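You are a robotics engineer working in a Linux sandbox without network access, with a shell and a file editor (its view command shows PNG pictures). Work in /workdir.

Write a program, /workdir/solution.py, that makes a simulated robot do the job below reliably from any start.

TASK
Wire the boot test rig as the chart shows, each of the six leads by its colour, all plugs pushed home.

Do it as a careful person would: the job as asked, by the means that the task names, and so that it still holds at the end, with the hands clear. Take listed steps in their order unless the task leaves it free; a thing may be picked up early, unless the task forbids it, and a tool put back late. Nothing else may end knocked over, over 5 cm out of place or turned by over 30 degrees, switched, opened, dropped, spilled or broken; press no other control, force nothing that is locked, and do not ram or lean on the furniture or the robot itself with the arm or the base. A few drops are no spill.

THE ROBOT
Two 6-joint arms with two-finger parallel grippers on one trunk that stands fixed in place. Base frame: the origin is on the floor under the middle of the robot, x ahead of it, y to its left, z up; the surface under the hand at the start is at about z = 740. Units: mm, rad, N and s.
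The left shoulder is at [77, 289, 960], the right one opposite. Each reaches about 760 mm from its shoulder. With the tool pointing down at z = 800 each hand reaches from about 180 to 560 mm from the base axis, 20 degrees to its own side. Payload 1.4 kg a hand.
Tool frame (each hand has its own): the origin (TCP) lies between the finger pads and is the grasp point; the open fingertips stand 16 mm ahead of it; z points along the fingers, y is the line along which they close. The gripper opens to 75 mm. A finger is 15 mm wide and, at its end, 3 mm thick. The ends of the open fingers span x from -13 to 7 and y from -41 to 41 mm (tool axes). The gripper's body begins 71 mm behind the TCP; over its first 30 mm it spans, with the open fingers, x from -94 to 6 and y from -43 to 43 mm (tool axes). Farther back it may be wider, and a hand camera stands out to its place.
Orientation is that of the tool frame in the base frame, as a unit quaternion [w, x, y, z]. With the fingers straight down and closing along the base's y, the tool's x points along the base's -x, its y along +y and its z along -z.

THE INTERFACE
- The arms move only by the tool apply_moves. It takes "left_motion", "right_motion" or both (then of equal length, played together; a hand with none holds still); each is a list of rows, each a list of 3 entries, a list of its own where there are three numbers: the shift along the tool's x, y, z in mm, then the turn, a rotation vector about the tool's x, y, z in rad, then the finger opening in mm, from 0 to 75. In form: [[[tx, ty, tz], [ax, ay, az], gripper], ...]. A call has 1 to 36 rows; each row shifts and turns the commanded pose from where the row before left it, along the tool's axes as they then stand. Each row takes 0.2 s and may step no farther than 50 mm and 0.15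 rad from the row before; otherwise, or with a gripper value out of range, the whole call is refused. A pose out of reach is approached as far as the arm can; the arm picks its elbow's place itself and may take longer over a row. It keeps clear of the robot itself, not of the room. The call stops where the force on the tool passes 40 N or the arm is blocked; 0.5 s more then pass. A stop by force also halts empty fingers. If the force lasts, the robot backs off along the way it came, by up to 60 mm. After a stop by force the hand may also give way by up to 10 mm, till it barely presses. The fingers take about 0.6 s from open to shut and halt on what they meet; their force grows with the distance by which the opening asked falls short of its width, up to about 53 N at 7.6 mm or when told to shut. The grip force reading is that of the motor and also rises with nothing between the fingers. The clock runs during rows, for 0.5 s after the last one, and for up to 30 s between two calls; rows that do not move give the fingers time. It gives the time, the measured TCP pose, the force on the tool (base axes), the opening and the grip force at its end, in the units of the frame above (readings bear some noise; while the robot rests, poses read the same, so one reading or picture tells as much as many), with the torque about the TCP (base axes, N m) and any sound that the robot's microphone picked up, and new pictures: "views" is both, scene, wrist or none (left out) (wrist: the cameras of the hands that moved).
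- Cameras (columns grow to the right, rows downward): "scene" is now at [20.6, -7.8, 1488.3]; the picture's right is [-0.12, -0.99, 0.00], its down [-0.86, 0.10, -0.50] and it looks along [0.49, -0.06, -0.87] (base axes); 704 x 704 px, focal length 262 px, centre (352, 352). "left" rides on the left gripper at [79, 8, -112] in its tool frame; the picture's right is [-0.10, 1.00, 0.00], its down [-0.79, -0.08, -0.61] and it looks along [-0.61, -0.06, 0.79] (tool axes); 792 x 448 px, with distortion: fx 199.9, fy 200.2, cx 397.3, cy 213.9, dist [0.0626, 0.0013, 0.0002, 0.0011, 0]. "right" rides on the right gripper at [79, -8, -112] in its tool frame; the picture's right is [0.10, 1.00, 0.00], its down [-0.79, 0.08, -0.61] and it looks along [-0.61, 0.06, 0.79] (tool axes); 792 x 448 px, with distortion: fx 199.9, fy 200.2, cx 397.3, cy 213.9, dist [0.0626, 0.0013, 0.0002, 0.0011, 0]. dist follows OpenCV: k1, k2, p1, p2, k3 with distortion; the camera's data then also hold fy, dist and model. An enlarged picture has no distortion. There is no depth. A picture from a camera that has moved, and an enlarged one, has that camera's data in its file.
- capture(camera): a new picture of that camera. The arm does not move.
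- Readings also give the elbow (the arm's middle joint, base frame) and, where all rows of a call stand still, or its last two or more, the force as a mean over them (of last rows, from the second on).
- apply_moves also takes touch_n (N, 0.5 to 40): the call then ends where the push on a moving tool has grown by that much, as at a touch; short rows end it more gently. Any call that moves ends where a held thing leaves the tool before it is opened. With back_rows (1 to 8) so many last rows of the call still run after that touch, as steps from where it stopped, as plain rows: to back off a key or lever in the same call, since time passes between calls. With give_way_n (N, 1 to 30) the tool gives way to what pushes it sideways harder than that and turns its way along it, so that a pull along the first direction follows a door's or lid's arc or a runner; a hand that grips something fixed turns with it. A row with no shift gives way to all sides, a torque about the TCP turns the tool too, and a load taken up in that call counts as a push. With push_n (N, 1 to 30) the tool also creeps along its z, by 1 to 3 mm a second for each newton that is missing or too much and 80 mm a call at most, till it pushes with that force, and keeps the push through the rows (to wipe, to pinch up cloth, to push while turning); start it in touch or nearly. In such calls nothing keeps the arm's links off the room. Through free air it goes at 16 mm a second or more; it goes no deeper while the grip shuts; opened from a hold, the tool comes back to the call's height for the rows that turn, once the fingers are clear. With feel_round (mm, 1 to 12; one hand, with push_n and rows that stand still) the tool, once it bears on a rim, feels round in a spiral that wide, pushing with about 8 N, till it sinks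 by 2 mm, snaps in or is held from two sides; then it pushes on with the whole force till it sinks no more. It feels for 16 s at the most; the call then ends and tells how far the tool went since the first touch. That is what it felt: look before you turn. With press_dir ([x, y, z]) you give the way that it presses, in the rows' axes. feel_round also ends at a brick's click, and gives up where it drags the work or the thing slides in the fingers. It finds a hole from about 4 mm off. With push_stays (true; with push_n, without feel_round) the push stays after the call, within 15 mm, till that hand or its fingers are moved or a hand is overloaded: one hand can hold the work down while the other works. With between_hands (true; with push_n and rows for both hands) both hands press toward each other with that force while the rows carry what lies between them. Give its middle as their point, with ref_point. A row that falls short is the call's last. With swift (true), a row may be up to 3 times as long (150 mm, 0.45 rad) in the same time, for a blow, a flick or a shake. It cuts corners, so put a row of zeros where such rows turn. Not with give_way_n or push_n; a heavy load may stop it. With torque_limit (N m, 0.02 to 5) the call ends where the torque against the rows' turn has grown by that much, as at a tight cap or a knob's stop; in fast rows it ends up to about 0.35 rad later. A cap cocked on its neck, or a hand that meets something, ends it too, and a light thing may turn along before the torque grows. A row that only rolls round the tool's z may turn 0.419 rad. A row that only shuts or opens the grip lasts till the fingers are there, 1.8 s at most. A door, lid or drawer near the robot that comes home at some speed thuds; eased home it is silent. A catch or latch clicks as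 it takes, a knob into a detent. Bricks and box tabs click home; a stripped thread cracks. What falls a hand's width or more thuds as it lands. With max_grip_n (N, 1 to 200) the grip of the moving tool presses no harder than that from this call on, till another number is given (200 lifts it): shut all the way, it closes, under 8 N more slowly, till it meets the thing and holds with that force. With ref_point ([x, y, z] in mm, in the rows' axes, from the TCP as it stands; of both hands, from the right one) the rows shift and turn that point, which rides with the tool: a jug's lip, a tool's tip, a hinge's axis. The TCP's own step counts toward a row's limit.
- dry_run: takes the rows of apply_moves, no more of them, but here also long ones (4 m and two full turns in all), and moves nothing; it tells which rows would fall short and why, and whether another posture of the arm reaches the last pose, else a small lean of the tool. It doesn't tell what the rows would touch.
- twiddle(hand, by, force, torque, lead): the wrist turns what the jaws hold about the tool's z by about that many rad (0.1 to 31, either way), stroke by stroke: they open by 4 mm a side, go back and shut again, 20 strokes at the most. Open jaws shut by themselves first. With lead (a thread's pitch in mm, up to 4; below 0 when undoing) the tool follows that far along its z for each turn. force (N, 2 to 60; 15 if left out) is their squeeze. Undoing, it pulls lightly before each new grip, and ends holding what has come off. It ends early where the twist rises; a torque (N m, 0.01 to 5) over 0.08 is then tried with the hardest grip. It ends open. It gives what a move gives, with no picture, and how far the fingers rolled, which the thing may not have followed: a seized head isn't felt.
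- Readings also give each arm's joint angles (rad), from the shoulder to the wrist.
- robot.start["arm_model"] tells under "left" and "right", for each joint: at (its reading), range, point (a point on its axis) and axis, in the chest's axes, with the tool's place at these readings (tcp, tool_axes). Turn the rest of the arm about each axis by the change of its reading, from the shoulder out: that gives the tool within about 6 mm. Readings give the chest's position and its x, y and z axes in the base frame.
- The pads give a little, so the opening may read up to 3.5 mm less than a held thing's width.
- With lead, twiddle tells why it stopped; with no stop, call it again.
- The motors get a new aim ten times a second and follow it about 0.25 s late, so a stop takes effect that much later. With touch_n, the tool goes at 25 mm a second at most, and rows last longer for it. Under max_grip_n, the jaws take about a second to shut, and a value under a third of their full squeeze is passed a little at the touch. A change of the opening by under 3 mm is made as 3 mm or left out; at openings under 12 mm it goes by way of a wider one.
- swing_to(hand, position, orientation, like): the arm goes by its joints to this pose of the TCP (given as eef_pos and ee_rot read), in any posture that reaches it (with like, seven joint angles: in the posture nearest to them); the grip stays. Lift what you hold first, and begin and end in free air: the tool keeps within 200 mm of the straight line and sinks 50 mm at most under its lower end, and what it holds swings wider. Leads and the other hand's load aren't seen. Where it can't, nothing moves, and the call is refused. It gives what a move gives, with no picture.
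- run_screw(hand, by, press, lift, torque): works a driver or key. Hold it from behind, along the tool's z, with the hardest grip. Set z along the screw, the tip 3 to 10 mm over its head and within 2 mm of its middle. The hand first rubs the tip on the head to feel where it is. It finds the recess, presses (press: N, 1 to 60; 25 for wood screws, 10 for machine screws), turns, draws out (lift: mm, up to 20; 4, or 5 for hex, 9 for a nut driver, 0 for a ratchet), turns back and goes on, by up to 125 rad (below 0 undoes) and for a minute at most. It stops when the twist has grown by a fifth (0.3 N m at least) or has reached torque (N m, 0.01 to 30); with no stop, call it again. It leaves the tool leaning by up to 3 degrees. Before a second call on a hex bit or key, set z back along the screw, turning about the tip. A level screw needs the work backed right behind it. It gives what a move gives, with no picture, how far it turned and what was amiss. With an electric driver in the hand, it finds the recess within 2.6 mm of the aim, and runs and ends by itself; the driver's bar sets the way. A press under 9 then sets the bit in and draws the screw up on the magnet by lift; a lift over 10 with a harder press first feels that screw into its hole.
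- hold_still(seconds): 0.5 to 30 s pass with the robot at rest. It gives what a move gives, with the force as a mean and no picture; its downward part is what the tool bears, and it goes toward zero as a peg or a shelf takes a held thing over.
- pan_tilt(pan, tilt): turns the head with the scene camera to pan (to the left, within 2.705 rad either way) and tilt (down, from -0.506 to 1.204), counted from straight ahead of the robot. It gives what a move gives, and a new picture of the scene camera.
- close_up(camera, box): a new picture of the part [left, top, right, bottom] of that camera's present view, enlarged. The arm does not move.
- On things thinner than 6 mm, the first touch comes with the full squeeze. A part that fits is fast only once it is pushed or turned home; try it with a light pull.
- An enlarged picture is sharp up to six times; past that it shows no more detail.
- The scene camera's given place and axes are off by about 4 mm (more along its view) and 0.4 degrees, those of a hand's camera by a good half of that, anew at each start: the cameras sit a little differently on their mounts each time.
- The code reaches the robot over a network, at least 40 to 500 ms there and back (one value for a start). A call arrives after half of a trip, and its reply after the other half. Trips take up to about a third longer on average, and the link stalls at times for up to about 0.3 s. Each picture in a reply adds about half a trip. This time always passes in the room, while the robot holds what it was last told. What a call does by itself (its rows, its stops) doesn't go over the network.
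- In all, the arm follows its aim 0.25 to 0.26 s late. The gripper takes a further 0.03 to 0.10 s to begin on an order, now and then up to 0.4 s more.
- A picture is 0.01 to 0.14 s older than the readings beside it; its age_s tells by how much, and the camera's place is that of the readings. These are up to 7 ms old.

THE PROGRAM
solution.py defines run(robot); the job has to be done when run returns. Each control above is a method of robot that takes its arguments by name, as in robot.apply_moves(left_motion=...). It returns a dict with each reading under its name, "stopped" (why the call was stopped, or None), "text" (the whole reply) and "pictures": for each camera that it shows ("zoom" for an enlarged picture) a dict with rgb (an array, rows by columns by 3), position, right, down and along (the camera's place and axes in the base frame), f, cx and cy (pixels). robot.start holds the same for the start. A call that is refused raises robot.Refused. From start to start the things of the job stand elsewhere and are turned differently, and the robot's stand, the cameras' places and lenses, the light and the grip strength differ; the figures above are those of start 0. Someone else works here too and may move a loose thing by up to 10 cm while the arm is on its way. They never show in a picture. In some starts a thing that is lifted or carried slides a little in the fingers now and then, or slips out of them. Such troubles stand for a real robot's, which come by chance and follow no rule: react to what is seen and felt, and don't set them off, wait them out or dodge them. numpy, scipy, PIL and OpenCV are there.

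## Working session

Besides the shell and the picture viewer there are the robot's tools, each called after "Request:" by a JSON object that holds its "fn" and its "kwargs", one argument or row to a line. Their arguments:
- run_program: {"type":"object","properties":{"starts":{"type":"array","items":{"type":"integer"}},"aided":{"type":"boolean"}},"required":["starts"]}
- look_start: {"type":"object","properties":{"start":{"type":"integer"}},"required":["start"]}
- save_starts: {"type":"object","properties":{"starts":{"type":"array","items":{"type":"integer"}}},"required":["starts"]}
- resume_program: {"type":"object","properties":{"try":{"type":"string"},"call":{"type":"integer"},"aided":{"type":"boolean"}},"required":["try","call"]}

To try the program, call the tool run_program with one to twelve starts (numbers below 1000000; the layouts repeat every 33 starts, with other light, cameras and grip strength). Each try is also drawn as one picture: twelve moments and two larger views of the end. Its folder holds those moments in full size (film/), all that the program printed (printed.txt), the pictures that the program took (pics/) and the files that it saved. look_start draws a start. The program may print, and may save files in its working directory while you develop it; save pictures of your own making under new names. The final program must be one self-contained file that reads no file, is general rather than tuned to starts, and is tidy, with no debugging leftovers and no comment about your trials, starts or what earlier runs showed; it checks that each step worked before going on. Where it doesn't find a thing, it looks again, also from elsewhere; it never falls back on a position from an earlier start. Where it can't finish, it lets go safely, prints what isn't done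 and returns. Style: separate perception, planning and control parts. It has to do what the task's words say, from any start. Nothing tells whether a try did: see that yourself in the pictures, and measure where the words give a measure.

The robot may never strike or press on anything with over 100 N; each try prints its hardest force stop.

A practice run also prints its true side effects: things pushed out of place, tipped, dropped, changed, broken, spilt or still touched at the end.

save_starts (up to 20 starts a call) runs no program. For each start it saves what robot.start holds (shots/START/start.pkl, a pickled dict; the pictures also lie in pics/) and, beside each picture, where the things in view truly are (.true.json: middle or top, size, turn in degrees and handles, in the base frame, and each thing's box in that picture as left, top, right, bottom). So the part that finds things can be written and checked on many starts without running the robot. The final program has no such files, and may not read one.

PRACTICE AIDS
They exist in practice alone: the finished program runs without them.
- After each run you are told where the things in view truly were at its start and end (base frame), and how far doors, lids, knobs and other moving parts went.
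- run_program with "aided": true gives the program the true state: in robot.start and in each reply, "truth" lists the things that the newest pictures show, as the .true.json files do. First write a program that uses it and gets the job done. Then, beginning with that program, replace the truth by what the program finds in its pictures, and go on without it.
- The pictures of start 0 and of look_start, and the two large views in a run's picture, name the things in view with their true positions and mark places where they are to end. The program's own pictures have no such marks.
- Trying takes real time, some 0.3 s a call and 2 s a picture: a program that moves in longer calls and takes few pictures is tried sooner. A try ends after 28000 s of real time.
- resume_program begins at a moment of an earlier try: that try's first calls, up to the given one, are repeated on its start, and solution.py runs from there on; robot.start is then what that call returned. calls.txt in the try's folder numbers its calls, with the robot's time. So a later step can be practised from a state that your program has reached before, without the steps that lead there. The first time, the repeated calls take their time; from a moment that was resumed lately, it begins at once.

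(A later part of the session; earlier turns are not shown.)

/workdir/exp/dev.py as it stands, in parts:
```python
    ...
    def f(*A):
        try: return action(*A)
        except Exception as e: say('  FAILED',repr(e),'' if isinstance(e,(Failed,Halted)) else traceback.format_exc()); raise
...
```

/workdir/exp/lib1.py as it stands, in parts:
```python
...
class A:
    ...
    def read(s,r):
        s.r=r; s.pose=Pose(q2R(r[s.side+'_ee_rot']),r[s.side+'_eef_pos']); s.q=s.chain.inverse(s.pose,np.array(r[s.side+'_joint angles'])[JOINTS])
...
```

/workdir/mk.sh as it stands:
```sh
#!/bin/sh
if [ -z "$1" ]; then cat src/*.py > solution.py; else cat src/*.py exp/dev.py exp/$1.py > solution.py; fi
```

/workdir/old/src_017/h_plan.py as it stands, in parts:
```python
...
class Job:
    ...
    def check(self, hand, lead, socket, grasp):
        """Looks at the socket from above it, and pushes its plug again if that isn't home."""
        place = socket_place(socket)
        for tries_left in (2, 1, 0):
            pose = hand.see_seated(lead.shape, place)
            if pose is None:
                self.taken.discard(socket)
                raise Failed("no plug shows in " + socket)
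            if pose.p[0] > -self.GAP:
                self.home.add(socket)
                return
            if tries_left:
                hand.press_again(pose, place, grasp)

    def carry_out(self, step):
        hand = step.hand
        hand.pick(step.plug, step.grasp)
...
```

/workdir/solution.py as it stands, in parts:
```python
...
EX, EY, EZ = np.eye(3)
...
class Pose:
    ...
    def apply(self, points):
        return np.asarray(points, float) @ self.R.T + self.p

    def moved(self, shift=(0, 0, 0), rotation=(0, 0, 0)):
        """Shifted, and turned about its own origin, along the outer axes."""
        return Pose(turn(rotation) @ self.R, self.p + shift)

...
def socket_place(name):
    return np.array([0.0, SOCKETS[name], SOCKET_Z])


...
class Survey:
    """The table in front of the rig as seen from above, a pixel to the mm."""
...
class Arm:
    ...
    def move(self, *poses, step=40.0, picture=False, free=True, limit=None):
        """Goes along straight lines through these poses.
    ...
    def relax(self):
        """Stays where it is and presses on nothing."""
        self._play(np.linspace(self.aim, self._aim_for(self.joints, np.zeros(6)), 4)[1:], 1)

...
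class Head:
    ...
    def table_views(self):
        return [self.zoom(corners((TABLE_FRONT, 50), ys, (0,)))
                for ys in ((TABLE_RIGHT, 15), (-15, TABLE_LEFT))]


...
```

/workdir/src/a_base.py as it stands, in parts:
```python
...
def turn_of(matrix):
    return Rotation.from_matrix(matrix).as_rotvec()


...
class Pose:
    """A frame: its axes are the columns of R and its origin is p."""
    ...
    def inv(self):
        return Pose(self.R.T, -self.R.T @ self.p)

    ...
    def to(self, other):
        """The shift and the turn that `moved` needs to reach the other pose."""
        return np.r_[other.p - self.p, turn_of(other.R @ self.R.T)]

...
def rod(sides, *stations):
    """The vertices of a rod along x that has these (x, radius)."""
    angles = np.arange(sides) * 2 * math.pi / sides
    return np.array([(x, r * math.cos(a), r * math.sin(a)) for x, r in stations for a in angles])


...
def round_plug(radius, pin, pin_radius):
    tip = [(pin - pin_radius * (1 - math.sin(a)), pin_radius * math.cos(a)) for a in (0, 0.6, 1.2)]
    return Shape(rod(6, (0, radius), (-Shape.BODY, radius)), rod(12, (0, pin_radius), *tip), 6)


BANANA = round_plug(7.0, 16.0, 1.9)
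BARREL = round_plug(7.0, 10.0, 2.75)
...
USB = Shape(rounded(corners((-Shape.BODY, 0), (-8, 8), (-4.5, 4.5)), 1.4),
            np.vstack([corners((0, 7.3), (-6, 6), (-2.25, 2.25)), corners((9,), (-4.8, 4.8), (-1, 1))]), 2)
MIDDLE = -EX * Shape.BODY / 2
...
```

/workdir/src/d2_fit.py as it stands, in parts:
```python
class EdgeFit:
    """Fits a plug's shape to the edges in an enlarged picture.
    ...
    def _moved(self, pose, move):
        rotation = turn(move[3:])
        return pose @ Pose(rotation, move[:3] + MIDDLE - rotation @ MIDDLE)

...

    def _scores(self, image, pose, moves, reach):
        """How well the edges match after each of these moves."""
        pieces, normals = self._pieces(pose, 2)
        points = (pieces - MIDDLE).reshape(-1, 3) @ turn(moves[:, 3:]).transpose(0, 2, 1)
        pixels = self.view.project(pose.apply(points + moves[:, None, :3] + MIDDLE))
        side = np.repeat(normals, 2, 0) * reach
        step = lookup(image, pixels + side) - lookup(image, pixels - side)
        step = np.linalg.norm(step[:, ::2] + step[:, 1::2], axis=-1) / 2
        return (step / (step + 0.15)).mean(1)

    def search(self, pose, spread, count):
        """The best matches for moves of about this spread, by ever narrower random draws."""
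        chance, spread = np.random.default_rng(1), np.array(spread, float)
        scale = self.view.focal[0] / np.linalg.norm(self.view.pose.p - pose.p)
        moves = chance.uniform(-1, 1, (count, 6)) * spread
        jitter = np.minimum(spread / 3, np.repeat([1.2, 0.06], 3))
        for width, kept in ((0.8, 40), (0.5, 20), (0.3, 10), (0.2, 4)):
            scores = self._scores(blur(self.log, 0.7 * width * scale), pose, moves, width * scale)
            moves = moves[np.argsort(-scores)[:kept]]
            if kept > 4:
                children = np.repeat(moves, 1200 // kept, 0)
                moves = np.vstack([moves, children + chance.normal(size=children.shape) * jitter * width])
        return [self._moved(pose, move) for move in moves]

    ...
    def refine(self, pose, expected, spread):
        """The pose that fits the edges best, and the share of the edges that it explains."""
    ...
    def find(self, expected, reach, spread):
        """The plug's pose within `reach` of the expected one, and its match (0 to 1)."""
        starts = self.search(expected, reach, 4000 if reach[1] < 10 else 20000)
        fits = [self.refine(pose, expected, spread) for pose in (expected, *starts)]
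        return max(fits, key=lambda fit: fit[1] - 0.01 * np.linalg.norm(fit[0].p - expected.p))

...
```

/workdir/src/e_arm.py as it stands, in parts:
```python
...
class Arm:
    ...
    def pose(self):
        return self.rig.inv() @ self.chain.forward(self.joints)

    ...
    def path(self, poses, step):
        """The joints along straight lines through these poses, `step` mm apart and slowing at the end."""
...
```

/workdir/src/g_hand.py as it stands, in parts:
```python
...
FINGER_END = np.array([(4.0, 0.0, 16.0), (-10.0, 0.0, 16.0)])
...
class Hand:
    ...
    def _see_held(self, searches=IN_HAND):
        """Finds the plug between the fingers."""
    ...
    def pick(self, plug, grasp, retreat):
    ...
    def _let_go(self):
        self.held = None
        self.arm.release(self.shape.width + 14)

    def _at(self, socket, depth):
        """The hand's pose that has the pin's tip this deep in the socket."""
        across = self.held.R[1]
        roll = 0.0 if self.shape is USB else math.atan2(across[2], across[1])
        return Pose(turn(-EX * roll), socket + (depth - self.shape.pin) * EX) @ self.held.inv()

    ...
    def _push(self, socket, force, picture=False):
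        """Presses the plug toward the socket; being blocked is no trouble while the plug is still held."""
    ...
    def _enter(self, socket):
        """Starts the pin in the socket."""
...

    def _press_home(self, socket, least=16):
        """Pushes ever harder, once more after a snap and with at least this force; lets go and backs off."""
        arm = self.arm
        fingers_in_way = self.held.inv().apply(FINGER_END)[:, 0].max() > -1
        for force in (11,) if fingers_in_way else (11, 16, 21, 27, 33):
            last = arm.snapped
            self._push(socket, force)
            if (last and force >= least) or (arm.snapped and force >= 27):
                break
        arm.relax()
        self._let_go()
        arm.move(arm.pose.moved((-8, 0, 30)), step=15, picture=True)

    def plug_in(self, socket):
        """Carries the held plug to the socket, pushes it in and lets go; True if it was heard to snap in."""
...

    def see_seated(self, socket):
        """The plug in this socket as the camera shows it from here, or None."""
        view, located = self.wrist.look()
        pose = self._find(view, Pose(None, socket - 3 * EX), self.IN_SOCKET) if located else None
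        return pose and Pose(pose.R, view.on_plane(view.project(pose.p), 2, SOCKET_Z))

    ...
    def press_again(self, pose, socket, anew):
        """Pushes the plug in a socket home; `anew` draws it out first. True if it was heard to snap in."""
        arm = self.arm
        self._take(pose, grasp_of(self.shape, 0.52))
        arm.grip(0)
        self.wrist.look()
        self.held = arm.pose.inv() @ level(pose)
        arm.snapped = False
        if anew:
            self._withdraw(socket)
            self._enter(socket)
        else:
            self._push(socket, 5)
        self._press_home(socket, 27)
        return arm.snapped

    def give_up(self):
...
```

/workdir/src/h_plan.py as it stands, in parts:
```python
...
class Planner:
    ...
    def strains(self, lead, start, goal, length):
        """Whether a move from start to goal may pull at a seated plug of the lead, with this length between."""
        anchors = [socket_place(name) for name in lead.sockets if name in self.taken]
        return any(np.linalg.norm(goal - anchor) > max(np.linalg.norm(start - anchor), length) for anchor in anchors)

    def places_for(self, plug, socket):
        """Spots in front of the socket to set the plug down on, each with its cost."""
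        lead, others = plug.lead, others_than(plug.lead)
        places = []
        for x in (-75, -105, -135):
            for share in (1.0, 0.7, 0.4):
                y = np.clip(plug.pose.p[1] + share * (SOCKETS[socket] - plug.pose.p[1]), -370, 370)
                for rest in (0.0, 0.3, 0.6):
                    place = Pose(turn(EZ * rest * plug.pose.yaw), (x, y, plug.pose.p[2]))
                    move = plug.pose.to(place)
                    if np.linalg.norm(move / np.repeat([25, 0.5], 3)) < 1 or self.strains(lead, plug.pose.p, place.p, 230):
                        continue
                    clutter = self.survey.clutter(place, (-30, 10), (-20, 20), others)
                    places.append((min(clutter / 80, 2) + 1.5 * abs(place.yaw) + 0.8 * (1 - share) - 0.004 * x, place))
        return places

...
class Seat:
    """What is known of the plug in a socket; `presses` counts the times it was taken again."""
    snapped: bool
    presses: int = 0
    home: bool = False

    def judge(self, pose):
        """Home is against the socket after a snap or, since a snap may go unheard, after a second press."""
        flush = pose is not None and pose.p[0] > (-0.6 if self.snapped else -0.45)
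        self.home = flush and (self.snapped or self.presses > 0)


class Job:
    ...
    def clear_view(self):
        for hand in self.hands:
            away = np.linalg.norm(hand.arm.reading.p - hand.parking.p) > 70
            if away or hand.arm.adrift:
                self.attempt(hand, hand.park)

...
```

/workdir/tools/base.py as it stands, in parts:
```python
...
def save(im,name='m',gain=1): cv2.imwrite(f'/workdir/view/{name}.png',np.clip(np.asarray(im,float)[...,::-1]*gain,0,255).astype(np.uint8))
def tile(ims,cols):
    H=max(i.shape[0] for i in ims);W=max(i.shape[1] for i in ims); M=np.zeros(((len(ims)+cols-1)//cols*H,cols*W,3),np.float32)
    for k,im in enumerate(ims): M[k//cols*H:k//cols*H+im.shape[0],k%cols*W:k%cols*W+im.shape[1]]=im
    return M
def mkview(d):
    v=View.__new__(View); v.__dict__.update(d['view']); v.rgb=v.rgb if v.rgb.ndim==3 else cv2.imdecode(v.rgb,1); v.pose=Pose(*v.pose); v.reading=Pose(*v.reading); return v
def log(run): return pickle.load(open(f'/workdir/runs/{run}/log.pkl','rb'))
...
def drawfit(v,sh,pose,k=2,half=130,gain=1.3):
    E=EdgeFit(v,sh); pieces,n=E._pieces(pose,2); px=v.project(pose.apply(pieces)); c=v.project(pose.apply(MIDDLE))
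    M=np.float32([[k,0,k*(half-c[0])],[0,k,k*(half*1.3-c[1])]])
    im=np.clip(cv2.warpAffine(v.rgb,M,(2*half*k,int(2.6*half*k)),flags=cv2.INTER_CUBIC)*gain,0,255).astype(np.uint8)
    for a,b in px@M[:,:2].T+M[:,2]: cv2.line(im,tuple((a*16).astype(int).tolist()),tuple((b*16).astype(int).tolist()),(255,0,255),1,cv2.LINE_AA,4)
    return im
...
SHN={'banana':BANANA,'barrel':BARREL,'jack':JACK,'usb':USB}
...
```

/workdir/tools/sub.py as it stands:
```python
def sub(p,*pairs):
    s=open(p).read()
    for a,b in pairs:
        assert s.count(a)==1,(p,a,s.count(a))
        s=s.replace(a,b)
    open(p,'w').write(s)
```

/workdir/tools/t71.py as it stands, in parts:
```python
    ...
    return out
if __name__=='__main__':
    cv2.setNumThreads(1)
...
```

```bash
cd /workdir && cat > tools/t72.py <<'E'
exec(open('/workdir/tools/base.py').read())
ims=[]
for a in sys.argv[1:]:
    run,n=a.split(':'); d=log(run)[int(n)]; v=mkview(d)
    ims.append(drawfit(v,SHN[d['shape']],Pose(*d['found']),k=1,half=170,gain=1.3))
save(tile(ims,3))
E
python3 tools/t72.py 026_start39:173 026_start100:39 026_start102:56
```

```text
(no output)
```

View /workdir/view/m.png

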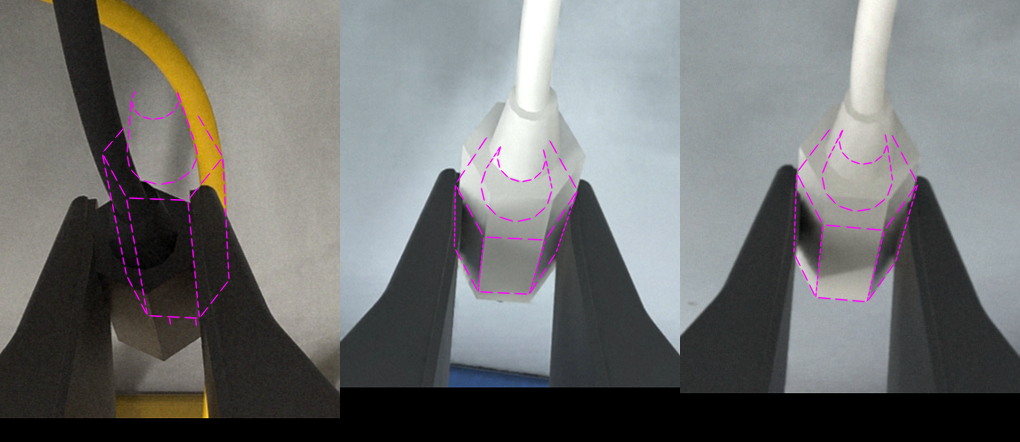

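```bash
cd /workdir && cat > tools/t73.py <<'E'
exec(open('/workdir/tools/base.py').read())
ims=[]
for a in ('026_start100:39','026_start102:56'):
    run,n=a.split(':'); d=log(run)[int(n)]; v=mkview(d); ex=Pose(*d['expected']); jaws=(Pose(*d['jaws'][0]),d['jaws'][1])
    E=EdgeFit(v,BARREL,jaws); reach,spread=d['args']
    ims.append(drawfit(v,BARREL,ex,k=1,half=170,gain=1.2))
    fits=[]
    ch=np.random.default_rng(0)
    for k in range(150):
        P=E._moved(ex,ch.uniform(-1,1,6)*(4,1.5,3,.2,.15,.02))
        fits.append(E.refine(P,ex,spread))
    fits.sort(key=lambda f:-f[1])
    for P,m in fits[:4]:
        dd=ex.inv()@P; print(a,round(m,2),dd.p,np.degrees(turn_of(dd.R)))
    ims.append(drawfit(v,BARREL,fits[0][0],k=1,half=170,gain=1.2))
save(tile(ims,4))
E
python3 tools/t73.py; grep -h -A3 -E "^    shut" runs/02[1246]_start*/trace.txt | grep "barrel m" | awk '{print substr($3,3)}' | sort -n | awk '{a[NR]=$1} END{for(i=1;i<=20;i++)printf a[i]" "; print "n="NR, "med",a[int(NR/2)]}'
```

```text
026_start100:39 0.85 [ 0.4  -0.73 -0.78] [ 0.31 -0.42  0.07]
026_start100:39 0.84 [ 0.4  -0.73 -0.78] [ 0.3  -0.42  0.08]
026_start100:39 0.84 [ 0.4  -0.73 -0.78] [ 0.31 -0.42  0.08]
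026_start100:39 0.84 [ 0.41 -0.73 -0.78] [ 0.31 -0.42  0.08]
026_start102:56 0.29 [ 3.51 -0.97 -3.39] [ 8.64  7.27 -1.9 ]
026_start102:56 0.29 [-2.93 -1.29 -0.33] [14.41 -3.53  1.12]
026_start102:56 0.28 [-1.65 -1.72 -2.1 ] [ 2.34  3.06 -1.66]
026_start102:56 0.27 [ 1.58  0.45 -5.78] [5.6  4.18 0.57]
0.26 0.30 0.42 0.47 0.47 0.49 0.51 0.53 0.53 0.55 0.58 0.61 0.64 0.64 0.67 0.68 0.69 0.72 0.74 0.76 n=110 med 0.86
```

View /workdir/view/m.png

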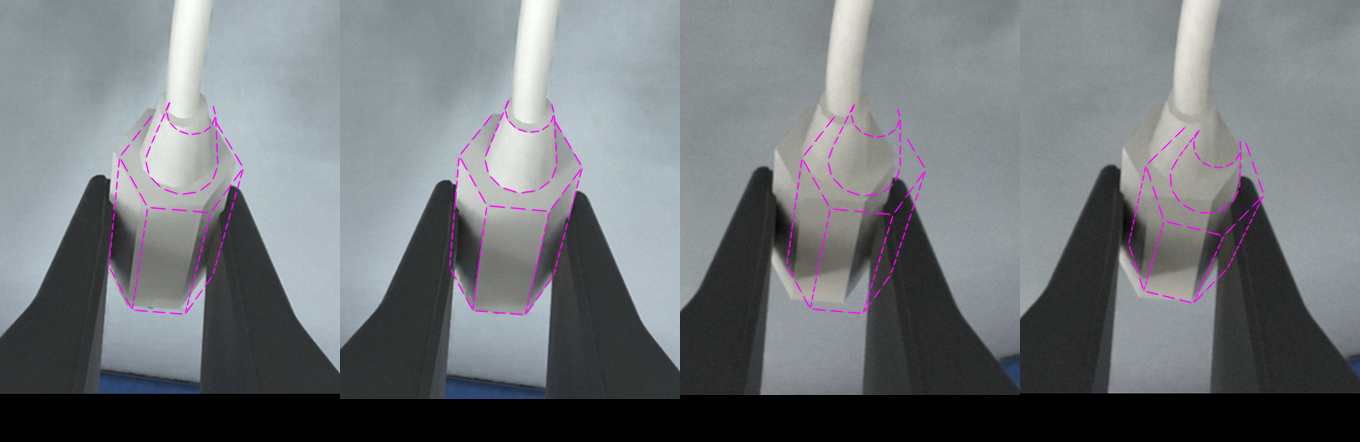

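```bash
cd /workdir && cat > /tmp/ed.py <<'E'
import sys; sys.path.insert(0,'tools')
from sub import sub
sub('src/d2_fit.py',
('''    def _scores(self, image, pose, moves, reach):
        """How well the edges match after each of these moves."""''','''    def _scores(self, image, pose, moves, reach, contrast):
        """How well the edges match after each of these moves; an edge of this contrast counts half."""'''),
('(step / (step + 0.15)).mean(1)','(step / (step + contrast)).mean(1)'),
('''    def search(self, pose, spread, count):''','''    def search(self, pose, spread, contrast):'''),
('''chance.uniform(-1, 1, (count, 6)) * spread''','''chance.uniform(-1, 1, (4000 if spread[1] < 10 else 20000, 6)) * spread'''),
('''pose, moves, width * scale)''','''pose, moves, width * scale, contrast)'''),
('''        starts = self.search(expected, reach, 4000 if reach[1] < 10 else 20000)
        fits = [self.refine(pose, expected, spread) for pose in (expected, *starts)]
''','''        fits = [self.refine(expected, expected, spread)]
        for contrast in (0.15, 0.04, 0.015):
            fits += [self.refine(pose, expected, spread) for pose in self.search(expected, reach, contrast)]
            if max(match for _, match in fits) > 0.75:
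                break
'''))
E
python3 /tmp/ed.py; cat > tools/t74.py <<'E'
exec(open('/workdir/tools/base.py').read())
from multiprocessing import Pool
def job(run):
    L=log(run); out=[]
    for n,d in enumerate(L):
        if d['tag']!='fit' or d['match']>0.75 or (L[n-1]['tag']=='fit'): continue
        ex=Pose(*d['expected']); sh=SHN[d['shape']]
        v=mkview(d); jaws=d['jaws'] and (Pose(*d['jaws'][0]),d['jaws'][1])
        P,m=EdgeFit(v,sh,jaws).find(ex,*d['args']); o=ex.inv()@Pose(*d['found']); w=ex.inv()@P
        out.append(f"{run}:{n} {d['shape']} {'held' if jaws else 'free'} x={ex.p[0]:.0f} {d['match']:.2f}->{m:.2f} {o.p.round(1)} -> {w.p.round(1)} {np.degrees(turn_of(w.R)).round(0)}")
    return out
if __name__=='__main__':
    cv2.setNumThreads(1)
    runs=[os.path.basename(r) for r in sorted(glob.glob('runs/02[1246]_start*'))]
    with Pool(2) as p: print('\n'.join(sum(p.map(job,runs),[])))
E
OMP_NUM_THREADS=1 OPENBLAS_NUM_THREADS=1 python3 tools/t74.py
```

```text
021_start34:54 barrel held x=-100 0.67->0.68 [-0.1  0.6 -3.4] -> [ 1.3  0.7 -2. ] [0. 3. 0.]
021_start35:85 barrel held x=-118 0.64->0.84 [-1.7 -0.2 -2.5] -> [-0.5 -0.4 -1.2] [ 0. -0.  0.]
021_start36:125 banana held x=-124 0.68->0.72 [ 3.3 -0.2 -1.3] -> [ 3.3 -0.3 -1.2] [34. -0. -1.]
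021_start58:105 banana held x=-1 0.74->0.74 [ 0.8  0.1 -0.5] -> [ 0.8  0.1 -0.5] [29. -1.  1.]
021_start58:224 banana held x=-1 0.65->0.75 [ 1.7 -0.1 -0.6] -> [ 0. -0.  0.] [30. -0.  0.]
021_start61:218 barrel free x=-3 0.74->0.77 [2.2 0.1 0.7] -> [2.2 0.1 0.7] [ 0. -0. -0.]
021_start63:72 barrel held x=-114 0.72->0.88 [-1.   0.5 -3.2] -> [-0.3  0.4 -1.9] [-0. -1. -0.]
021_start63:84 barrel free x=-3 0.69->0.69 [ 2.4 -0.1  0.4] -> [ 2.4 -0.2  0.4] [0. 0. 0.]
021_start63:97 barrel held x=-5 0.72->0.74 [-0.3  0.   0.2] -> [-0.3  0.   0.2] [ 1.  0. -0.]
022_start37:35 barrel free x=-98 0.68->0.69 [-2.8  5.4  0.2] -> [-2.7  5.4  0.2] [-14.  -1.   9.]
022_start37:38 barrel held x=-121 0.47->0.69 [-5.5  0.7 -2.8] -> [-0.3  0.2 -1. ] [-11.  -0.   1.]
022_start39:13 usb held x=-8 0.74->0.75 [-1.9 -0.1  0.9] -> [-0.4 -0.5  0.2] [ 0.  0. -1.]
022_start43:120 usb held x=-5 0.73->0.85 [ 0.1  0.  -0.4] -> [0.2 0.1 0.5] [-1. -1.  0.]
022_start50:103 barrel held x=-91 0.53->0.87 [2.1 1.2 0.1] -> [-0.3  1.   1.3] [ 0. -0.  1.]
022_start53:177 usb held x=-28 0.75->0.76 [ 0.5  0.1 -0.5] -> [ 0.5  0.1 -0.4] [0. 0. 0.]
024_start39:151 banana held x=-118 0.56->0.60 [-5.   2.7 -2.2] -> [-5.3  2.8 -1.6] [-31.   2.   0.]
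024_start53:183 usb held x=-7 0.74->0.76 [-1.4  0.2  0.6] -> [-1.4  0.1  0.7] [2. 0. 0.]
024_start53:288 usb free x=-3 0.72->0.79 [ 1.6 -0.2  0.4] -> [ 1.5 -0.2  0.4] [-3.  0. -0.]
024_start53:292 usb free x=-3 0.73->0.86 [ 1.7 -0.1  0.1] -> [ 1.1 -0.2  0.5] [-1. -0.  0.]
024_start53:294 usb held x=-1 0.72->0.83 [0.6 0.1 0.1] -> [0.6 0.3 0.1] [-0. -0.  0.]
024_start57:105 usb free x=-75 0.62->0.65 [-0.   1.4 -0.5] -> [-0.1  1.4 -0.5] [2. 5. 6.]
024_start65:17 usb held x=-3 0.75->0.85 [ 1.6  0.4 -0.8] -> [1.1 0.2 0.2] [ 1. -0.  0.]
024_start65:126 barrel held x=-6 0.74->0.74 [-0.3 -0.1 -1. ] -> [-0.2 -0.1 -1. ] [-2.  4. -0.]
024_start70:37 barrel held x=-122 0.47->0.57 [-1.1  3.4 -5.2] -> [-4.5 -3.4 -1.1] [-28.  18.  -1.]
024_start70:123 barrel held x=-119 0.69->0.69 [ 0.9  0.  -0.8] -> [ 0.9  0.  -0.8] [-1. -0. -1.]
026_start100:39 barrel held x=-108 0.53->0.84 [ 3.  -0.7 -3.6] -> [ 0.4 -0.7 -0.8] [ 0. -0.  0.]
026_start102:56 barrel held x=-103 0.49->0.83 [ 3.7 -2.3 -3.1] -> [ 1.4 -2.5 -1.8] [-0. -0.  1.]
026_start102:190 usb held x=-6 0.71->0.81 [-0.8 -0.2  2. ] -> [-1.6 -0.  -0. ] [2. 4. 0.]
026_start103:141 barrel held x=-103 0.74->0.73 [ 0.6  0.1 -1.2] -> [ 0.6  0.1 -1.2] [-0. -0.  0.]
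026_start107:129 usb held x=-5 0.75->0.75 [-0.2  0.2 -0.4] -> [-0.   0.1 -0.6] [-0.  2.  0.]
026_start109:67 barrel free x=-3 0.74->0.74 [ 2.5 -0.2  0.3] -> [ 2.5 -0.2  0.3] [-3.  1.  1.]
026_start109:116 usb free x=-3 0.74->0.84 [-0.2 -0.2  0.8] -> [-1.  -0.1  0.7] [1. 2. 1.]
026_start119:194 barrel free x=-13 0.57->0.62 [-4.4 -1.   1.1] -> [-4.1 -1.   0.9] [-41.   4.   8.]
026_start119:197 barrel held x=-25 0.64->0.65 [-4.5  1.  -2.9] -> [ 0.1  0.7 -4.3] [24. 11. -2.]
026_start126:116 barrel free x=-3 0.75->0.76 [1.9 0.1 0.6] -> [1.9 0.1 0.6] [-0.  0. -0.]
026_start126:214 barrel free x=-3 0.70->0.73 [2.  0.1 0.6] -> [1.9 0.1 0.6] [-0. -0. -0.]
026_start39:173 banana held x=-117 0.59->0.89 [ 0.   2.9 -1.8] -> [3.9 0.  1.4] [-29.   4.   2.]
```

```bash
cd /workdir && ./mk.sh && awk 'length>120{print FILENAME":"FNR": "length": "$0}' src/*.py; python3 -m pyflakes solution.py 2>&1 | head; python3 - <<'E'
import ast,re
s=open('solution.py').read(); t=ast.parse(s)
names=set()
for n in ast.walk(t):
    if isinstance(n,(ast.FunctionDef,ast.ClassDef)): names.add(n.name)
    if isinstance(n,ast.Assign):
        for x in n.targets:
            for y in ast.walk(x):
                if isinstance(y,ast.Name) and y.id.isupper(): names.add(y.id)
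                if isinstance(y,ast.Attribute): names.add(y.attr)
for n in sorted(names):
    if len(re.findall(r'\b'+n+r'\b',s))<2: print('unused',n)
print(len(s.splitlines()))
E
grep -n "sides" src/*.py
```

```text
src/h_plan.py:169: 123:                     if np.linalg.norm(move / np.repeat([25, 0.5], 3)) < 1 or self.strains(lead, plug.pose.p, place.p, 230):
python3.13: No module named pyflakes
unused __matmul__
unused run
1759
src/a_base.py:136:def rod(sides, *stations):
src/a_base.py:138:    angles = np.arange(sides) * 2 * math.pi / sides
src/a_base.py:152:    def __init__(self, body, pin, sides):
src/a_base.py:154:        self.pin, self.sides = pin[:, 0].max(), sides
src/g_hand.py:259:        """Goes to look at the plug in a socket, from several sides if need be."""
```

```bash
cd /workdir && cat > /tmp/ed.py <<'E'
import sys; sys.path.insert(0,'tools')
from sub import sub
sub('src/h_plan.py',
('''                    move = plug.pose.to(place)
                    if np.linalg.norm(move / np.repeat([25, 0.5], 3)) < 1 or self.strains(lead, plug.pose.p, place.p, 230):
''','''                    slight = np.linalg.norm(plug.pose.to(place) / np.repeat([25, 0.5], 3)) < 1
                    if slight or self.strains(lead, plug.pose.p, place.p, 230):
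'''))
sub('src/a_base.py',
('def __init__(self, body, pin, sides):','def __init__(self, body, pin):'),
('self.pin, self.sides = pin[:, 0].max(), sides','self.pin = pin[:, 0].max()'),
('rod(12, (0, pin_radius), *tip), 6)','rod(12, (0, pin_radius), *tip))'),
('(-1, 1))]), 2)','(-1, 1))]))'))
E
python3 /tmp/ed.py && ./mk.sh full && python3 -c "
exec(open('tools/base.py').read()); print(USB.pin,BANANA.pin, Seat(True))" && sed -n '/^class Job/,$p' src/h_plan.py
```

```text
9.0 15.870874263337729 Seat(snapped=True, presses=0, home=False)
class Job:
    """Wires the rig plug by plug, looking at the table anew before each step, and then checks every plug."""

    def __init__(self, robot):
        self.troubles = (Failed, Halted, robot.Refused, ValueError)
        self.head = Head(robot)
        self.hands = left, right = [Hand(robot, side) for side in ("left", "right")]
        left.arm.partner, right.arm.partner = right.arm, left.arm
        self.taken, self.setbacks = {}, []

    def attempt(self, hand, action, *arguments):
        """The result of the hand's action; after any trouble the hand lets go, and the result is None."""
        try:
            return action(*arguments)
        except self.troubles as trouble:
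            print(f"The {hand.arm.side} hand stops: {trouble}.")
        for recover in (hand.give_up, hand.park):
            try:
                recover()
            except self.troubles as trouble:
                print(f"The {hand.arm.side} hand doesn't get clear: {trouble}.")
        return None

    def clear_view(self):
        for hand in self.hands:
            away = np.linalg.norm(hand.arm.reading.p - hand.parking.p) > 70
            if away or hand.arm.adrift:
                self.attempt(hand, hand.park)

    def hand_at(self, socket):
        on_left = self.head.rig.apply(socket_place(socket))[1] > 0
        return self.hands[0 if on_left else 1]

    def begin(self):
        self.clear_view()
        if not self.head.find_rig():
            return False
        for hand in self.hands:
            hand.arm.rig, hand.wrist.rig_map = self.head.rig, self.head.rig_map
        return True

    def choose(self):
        """The next step, by the head camera or else by a closer look with a hand's."""
        survey = Survey(self.head.table_views(), self.taken)
        planner = Planner(self.hands, survey, self.taken, self.setbacks)
        step = planner.next_step()
        for socket in SOCKETS:
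            if step is None and socket not in self.taken:
                hand = self.hand_at(socket)
                view = self.attempt(hand, hand.overlook, SOCKETS[socket])
                self.clear_view()
                if view is not None:
                    step = Planner(self.hands, Survey([view], self.taken), self.taken, self.setbacks).next_step()
        return step or planner.next_step(last_resort=True)

    def carry_out(self, step):
        hand, socket = step.hand, step.socket
        if socket is None:
            hand.drag(step.plug.lead, step.plug.pose @ step.grasp, step.goal @ step.grasp, step.retreat)
            return
        hand.pick(step.plug, step.grasp, step.retreat)
        self.taken[socket] = Seat(snapped=hand.plug_in(socket_place(socket)))
        self.taken[socket].judge(hand.see_seated(socket_place(socket)))

    def secure(self, socket):
        """Looks at the plug in this socket, and pushes it again till it is home; False if that was needed."""
        lead, hand, place, seat = LEAD_OF[socket], self.hand_at(socket), socket_place(socket), self.taken[socket]
        before = seat.presses
        while True:
            pose = self.attempt(hand, hand.visit, lead, place)
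            seat.judge(pose)
            if seat.home or pose is None or seat.presses == 8:
                break
            seat.presses += 1
            anew = seat.presses % 3 == 0
            snapped = self.attempt(hand, hand.press_again, pose, place, anew)
            seat.snapped = bool(snapped) or (seat.snapped and not anew)
            self.clear_view()
        if pose is None:
            self.clear_view()
            plugs = Survey(self.head.table_views(), self.taken).plugs
            loose = sum(plug.lead is lead and plug.score > Survey.SURE for plug in plugs)
            if loose > sum(name not in self.taken for name in lead.sockets):
                del self.taken[socket]
        return seat.presses == before and socket in self.taken

    def wire(self):
        while len(self.taken) < len(SOCKETS) and len(self.setbacks) < 25:
            self.clear_view()
            step = self.choose()
            if step is None:
                return
            self.attempt(step.hand, self.carry_out, step)
            if step.socket in self.taken and not self.taken[step.socket].home:
                self.clear_view()
                self.secure(step.socket)
            if step.socket not in self.taken:
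                self.setbacks.append(step)

    def inspect(self):
        """Checks every plug; True if none had to be touched or was gone."""
        untouched = True
        for hand in self.hands:
            self.clear_view()
            for socket in SOCKETS:
                if socket in self.taken and self.hand_at(socket) is hand:
                    untouched &= self.secure(socket)
        self.clear_view()
        return untouched


def run(robot):
    job = Job(robot)
    if job.begin():
        for _ in range(3):
            job.wire()
            if job.inspect():
                break
    else:
        print("The rig doesn't show.")
    missing = [name for name in SOCKETS if name not in job.taken or not job.taken[name].home]
    print("Not seen to be home: " + ", ".join(missing) if missing else "All twelve plugs are home.")
```

```bash
cd /workdir && cat > /tmp/ed.py <<'E'
import sys; sys.path.insert(0,'tools')
from sub import sub
s=open('src/g_hand.py').read()
i=s.index('    def _press_home('); j=s.index('    def see_seated(')
s=s[:i]+'''    def start_in(self, socket):
        """Carries the held plug to the socket and starts its pin there."""
        arm = self.arm
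        front, here = self._at(socket, -20.0), arm.pose
        above = front.moved(self.CARRY * EZ)
        arm.squeeze = arm.FIRM
        arm.move(here.moved((above.p[2] - here.p[2]) * EZ), above, front, step=25, picture=True)
        self._see_held()
        arm.snapped = False
        self._enter(socket)

    def press_home(self, socket, least=16):
        """Pushes ever harder, once more after a snap and with at least this force; lets go and backs off.

        True if the plug was heard to snap in.
        """
        arm = self.arm
        fingers_in_way = self.held.inv().apply(FINGER_END)[:, 0].max() > -1
        for force in (11,) if fingers_in_way else (11, 16, 21, 27, 33):
            last = arm.snapped
            self._push(socket, force)
            if (last and force >= least) or (arm.snapped and force >= 27):
                break
        arm.relax()
        self._let_go()
        arm.move(arm.pose.moved((-8, 0, 30)), step=15, picture=True)
        return arm.snapped

'''+s[j:]
open('src/g_hand.py','w').write(s)
sub('src/g_hand.py',('''        self._press_home(socket, 27)
        return arm.snapped
''','''        return self.press_home(socket, 27)
'''),('''Pushes the plug in a socket home; `anew` draws it out first. True if it was heard to snap in.''','''Takes the plug in a socket and presses it home; `anew` draws it out first.'''))
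sub('src/h_plan.py',
('''        hand.pick(step.plug, step.grasp, step.retreat)
        self.taken[socket] = Seat(snapped=hand.plug_in(socket_place(socket)))
        self.taken[socket].judge(hand.see_seated(socket_place(socket)))
''','''        place = socket_place(socket)
        hand.pick(step.plug, step.grasp, step.retreat)
        hand.start_in(place)
        seat = self.taken[socket] = Seat()
        seat.snapped = hand.press_home(place)
        seat.judge(hand.see_seated(place))

    def lies_loose(self, lead):
        """Whether more plugs of this lead lie on the table than it has free sockets."""
        self.clear_view()
        plugs = Survey(self.head.table_views(), self.taken).plugs
        loose = sum(plug.lead is lead and plug.score > Survey.SURE for plug in plugs)
        return loose > sum(name not in self.taken for name in lead.sockets)
'''),
('''        if pose is None:
            self.clear_view()
            plugs = Survey(self.head.table_views(), self.taken).plugs
            loose = sum(plug.lead is lead and plug.score > Survey.SURE for plug in plugs)
            if loose > sum(name not in self.taken for name in lead.sockets):
                del self.taken[socket]
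''','''        if pose is None and (not seat.snapped or self.lies_loose(lead)):
            del self.taken[socket]
'''),
('    snapped: bool\n','    snapped: bool = False\n'))
E
python3 /tmp/ed.py && ./mk.sh full && python3 -c "
exec(open('tools/base.py').read()); print(Seat())" && grep -n "plug_in\|_press_home" solution.py
```

```text
Seat(snapped=False, presses=0, home=False)
```

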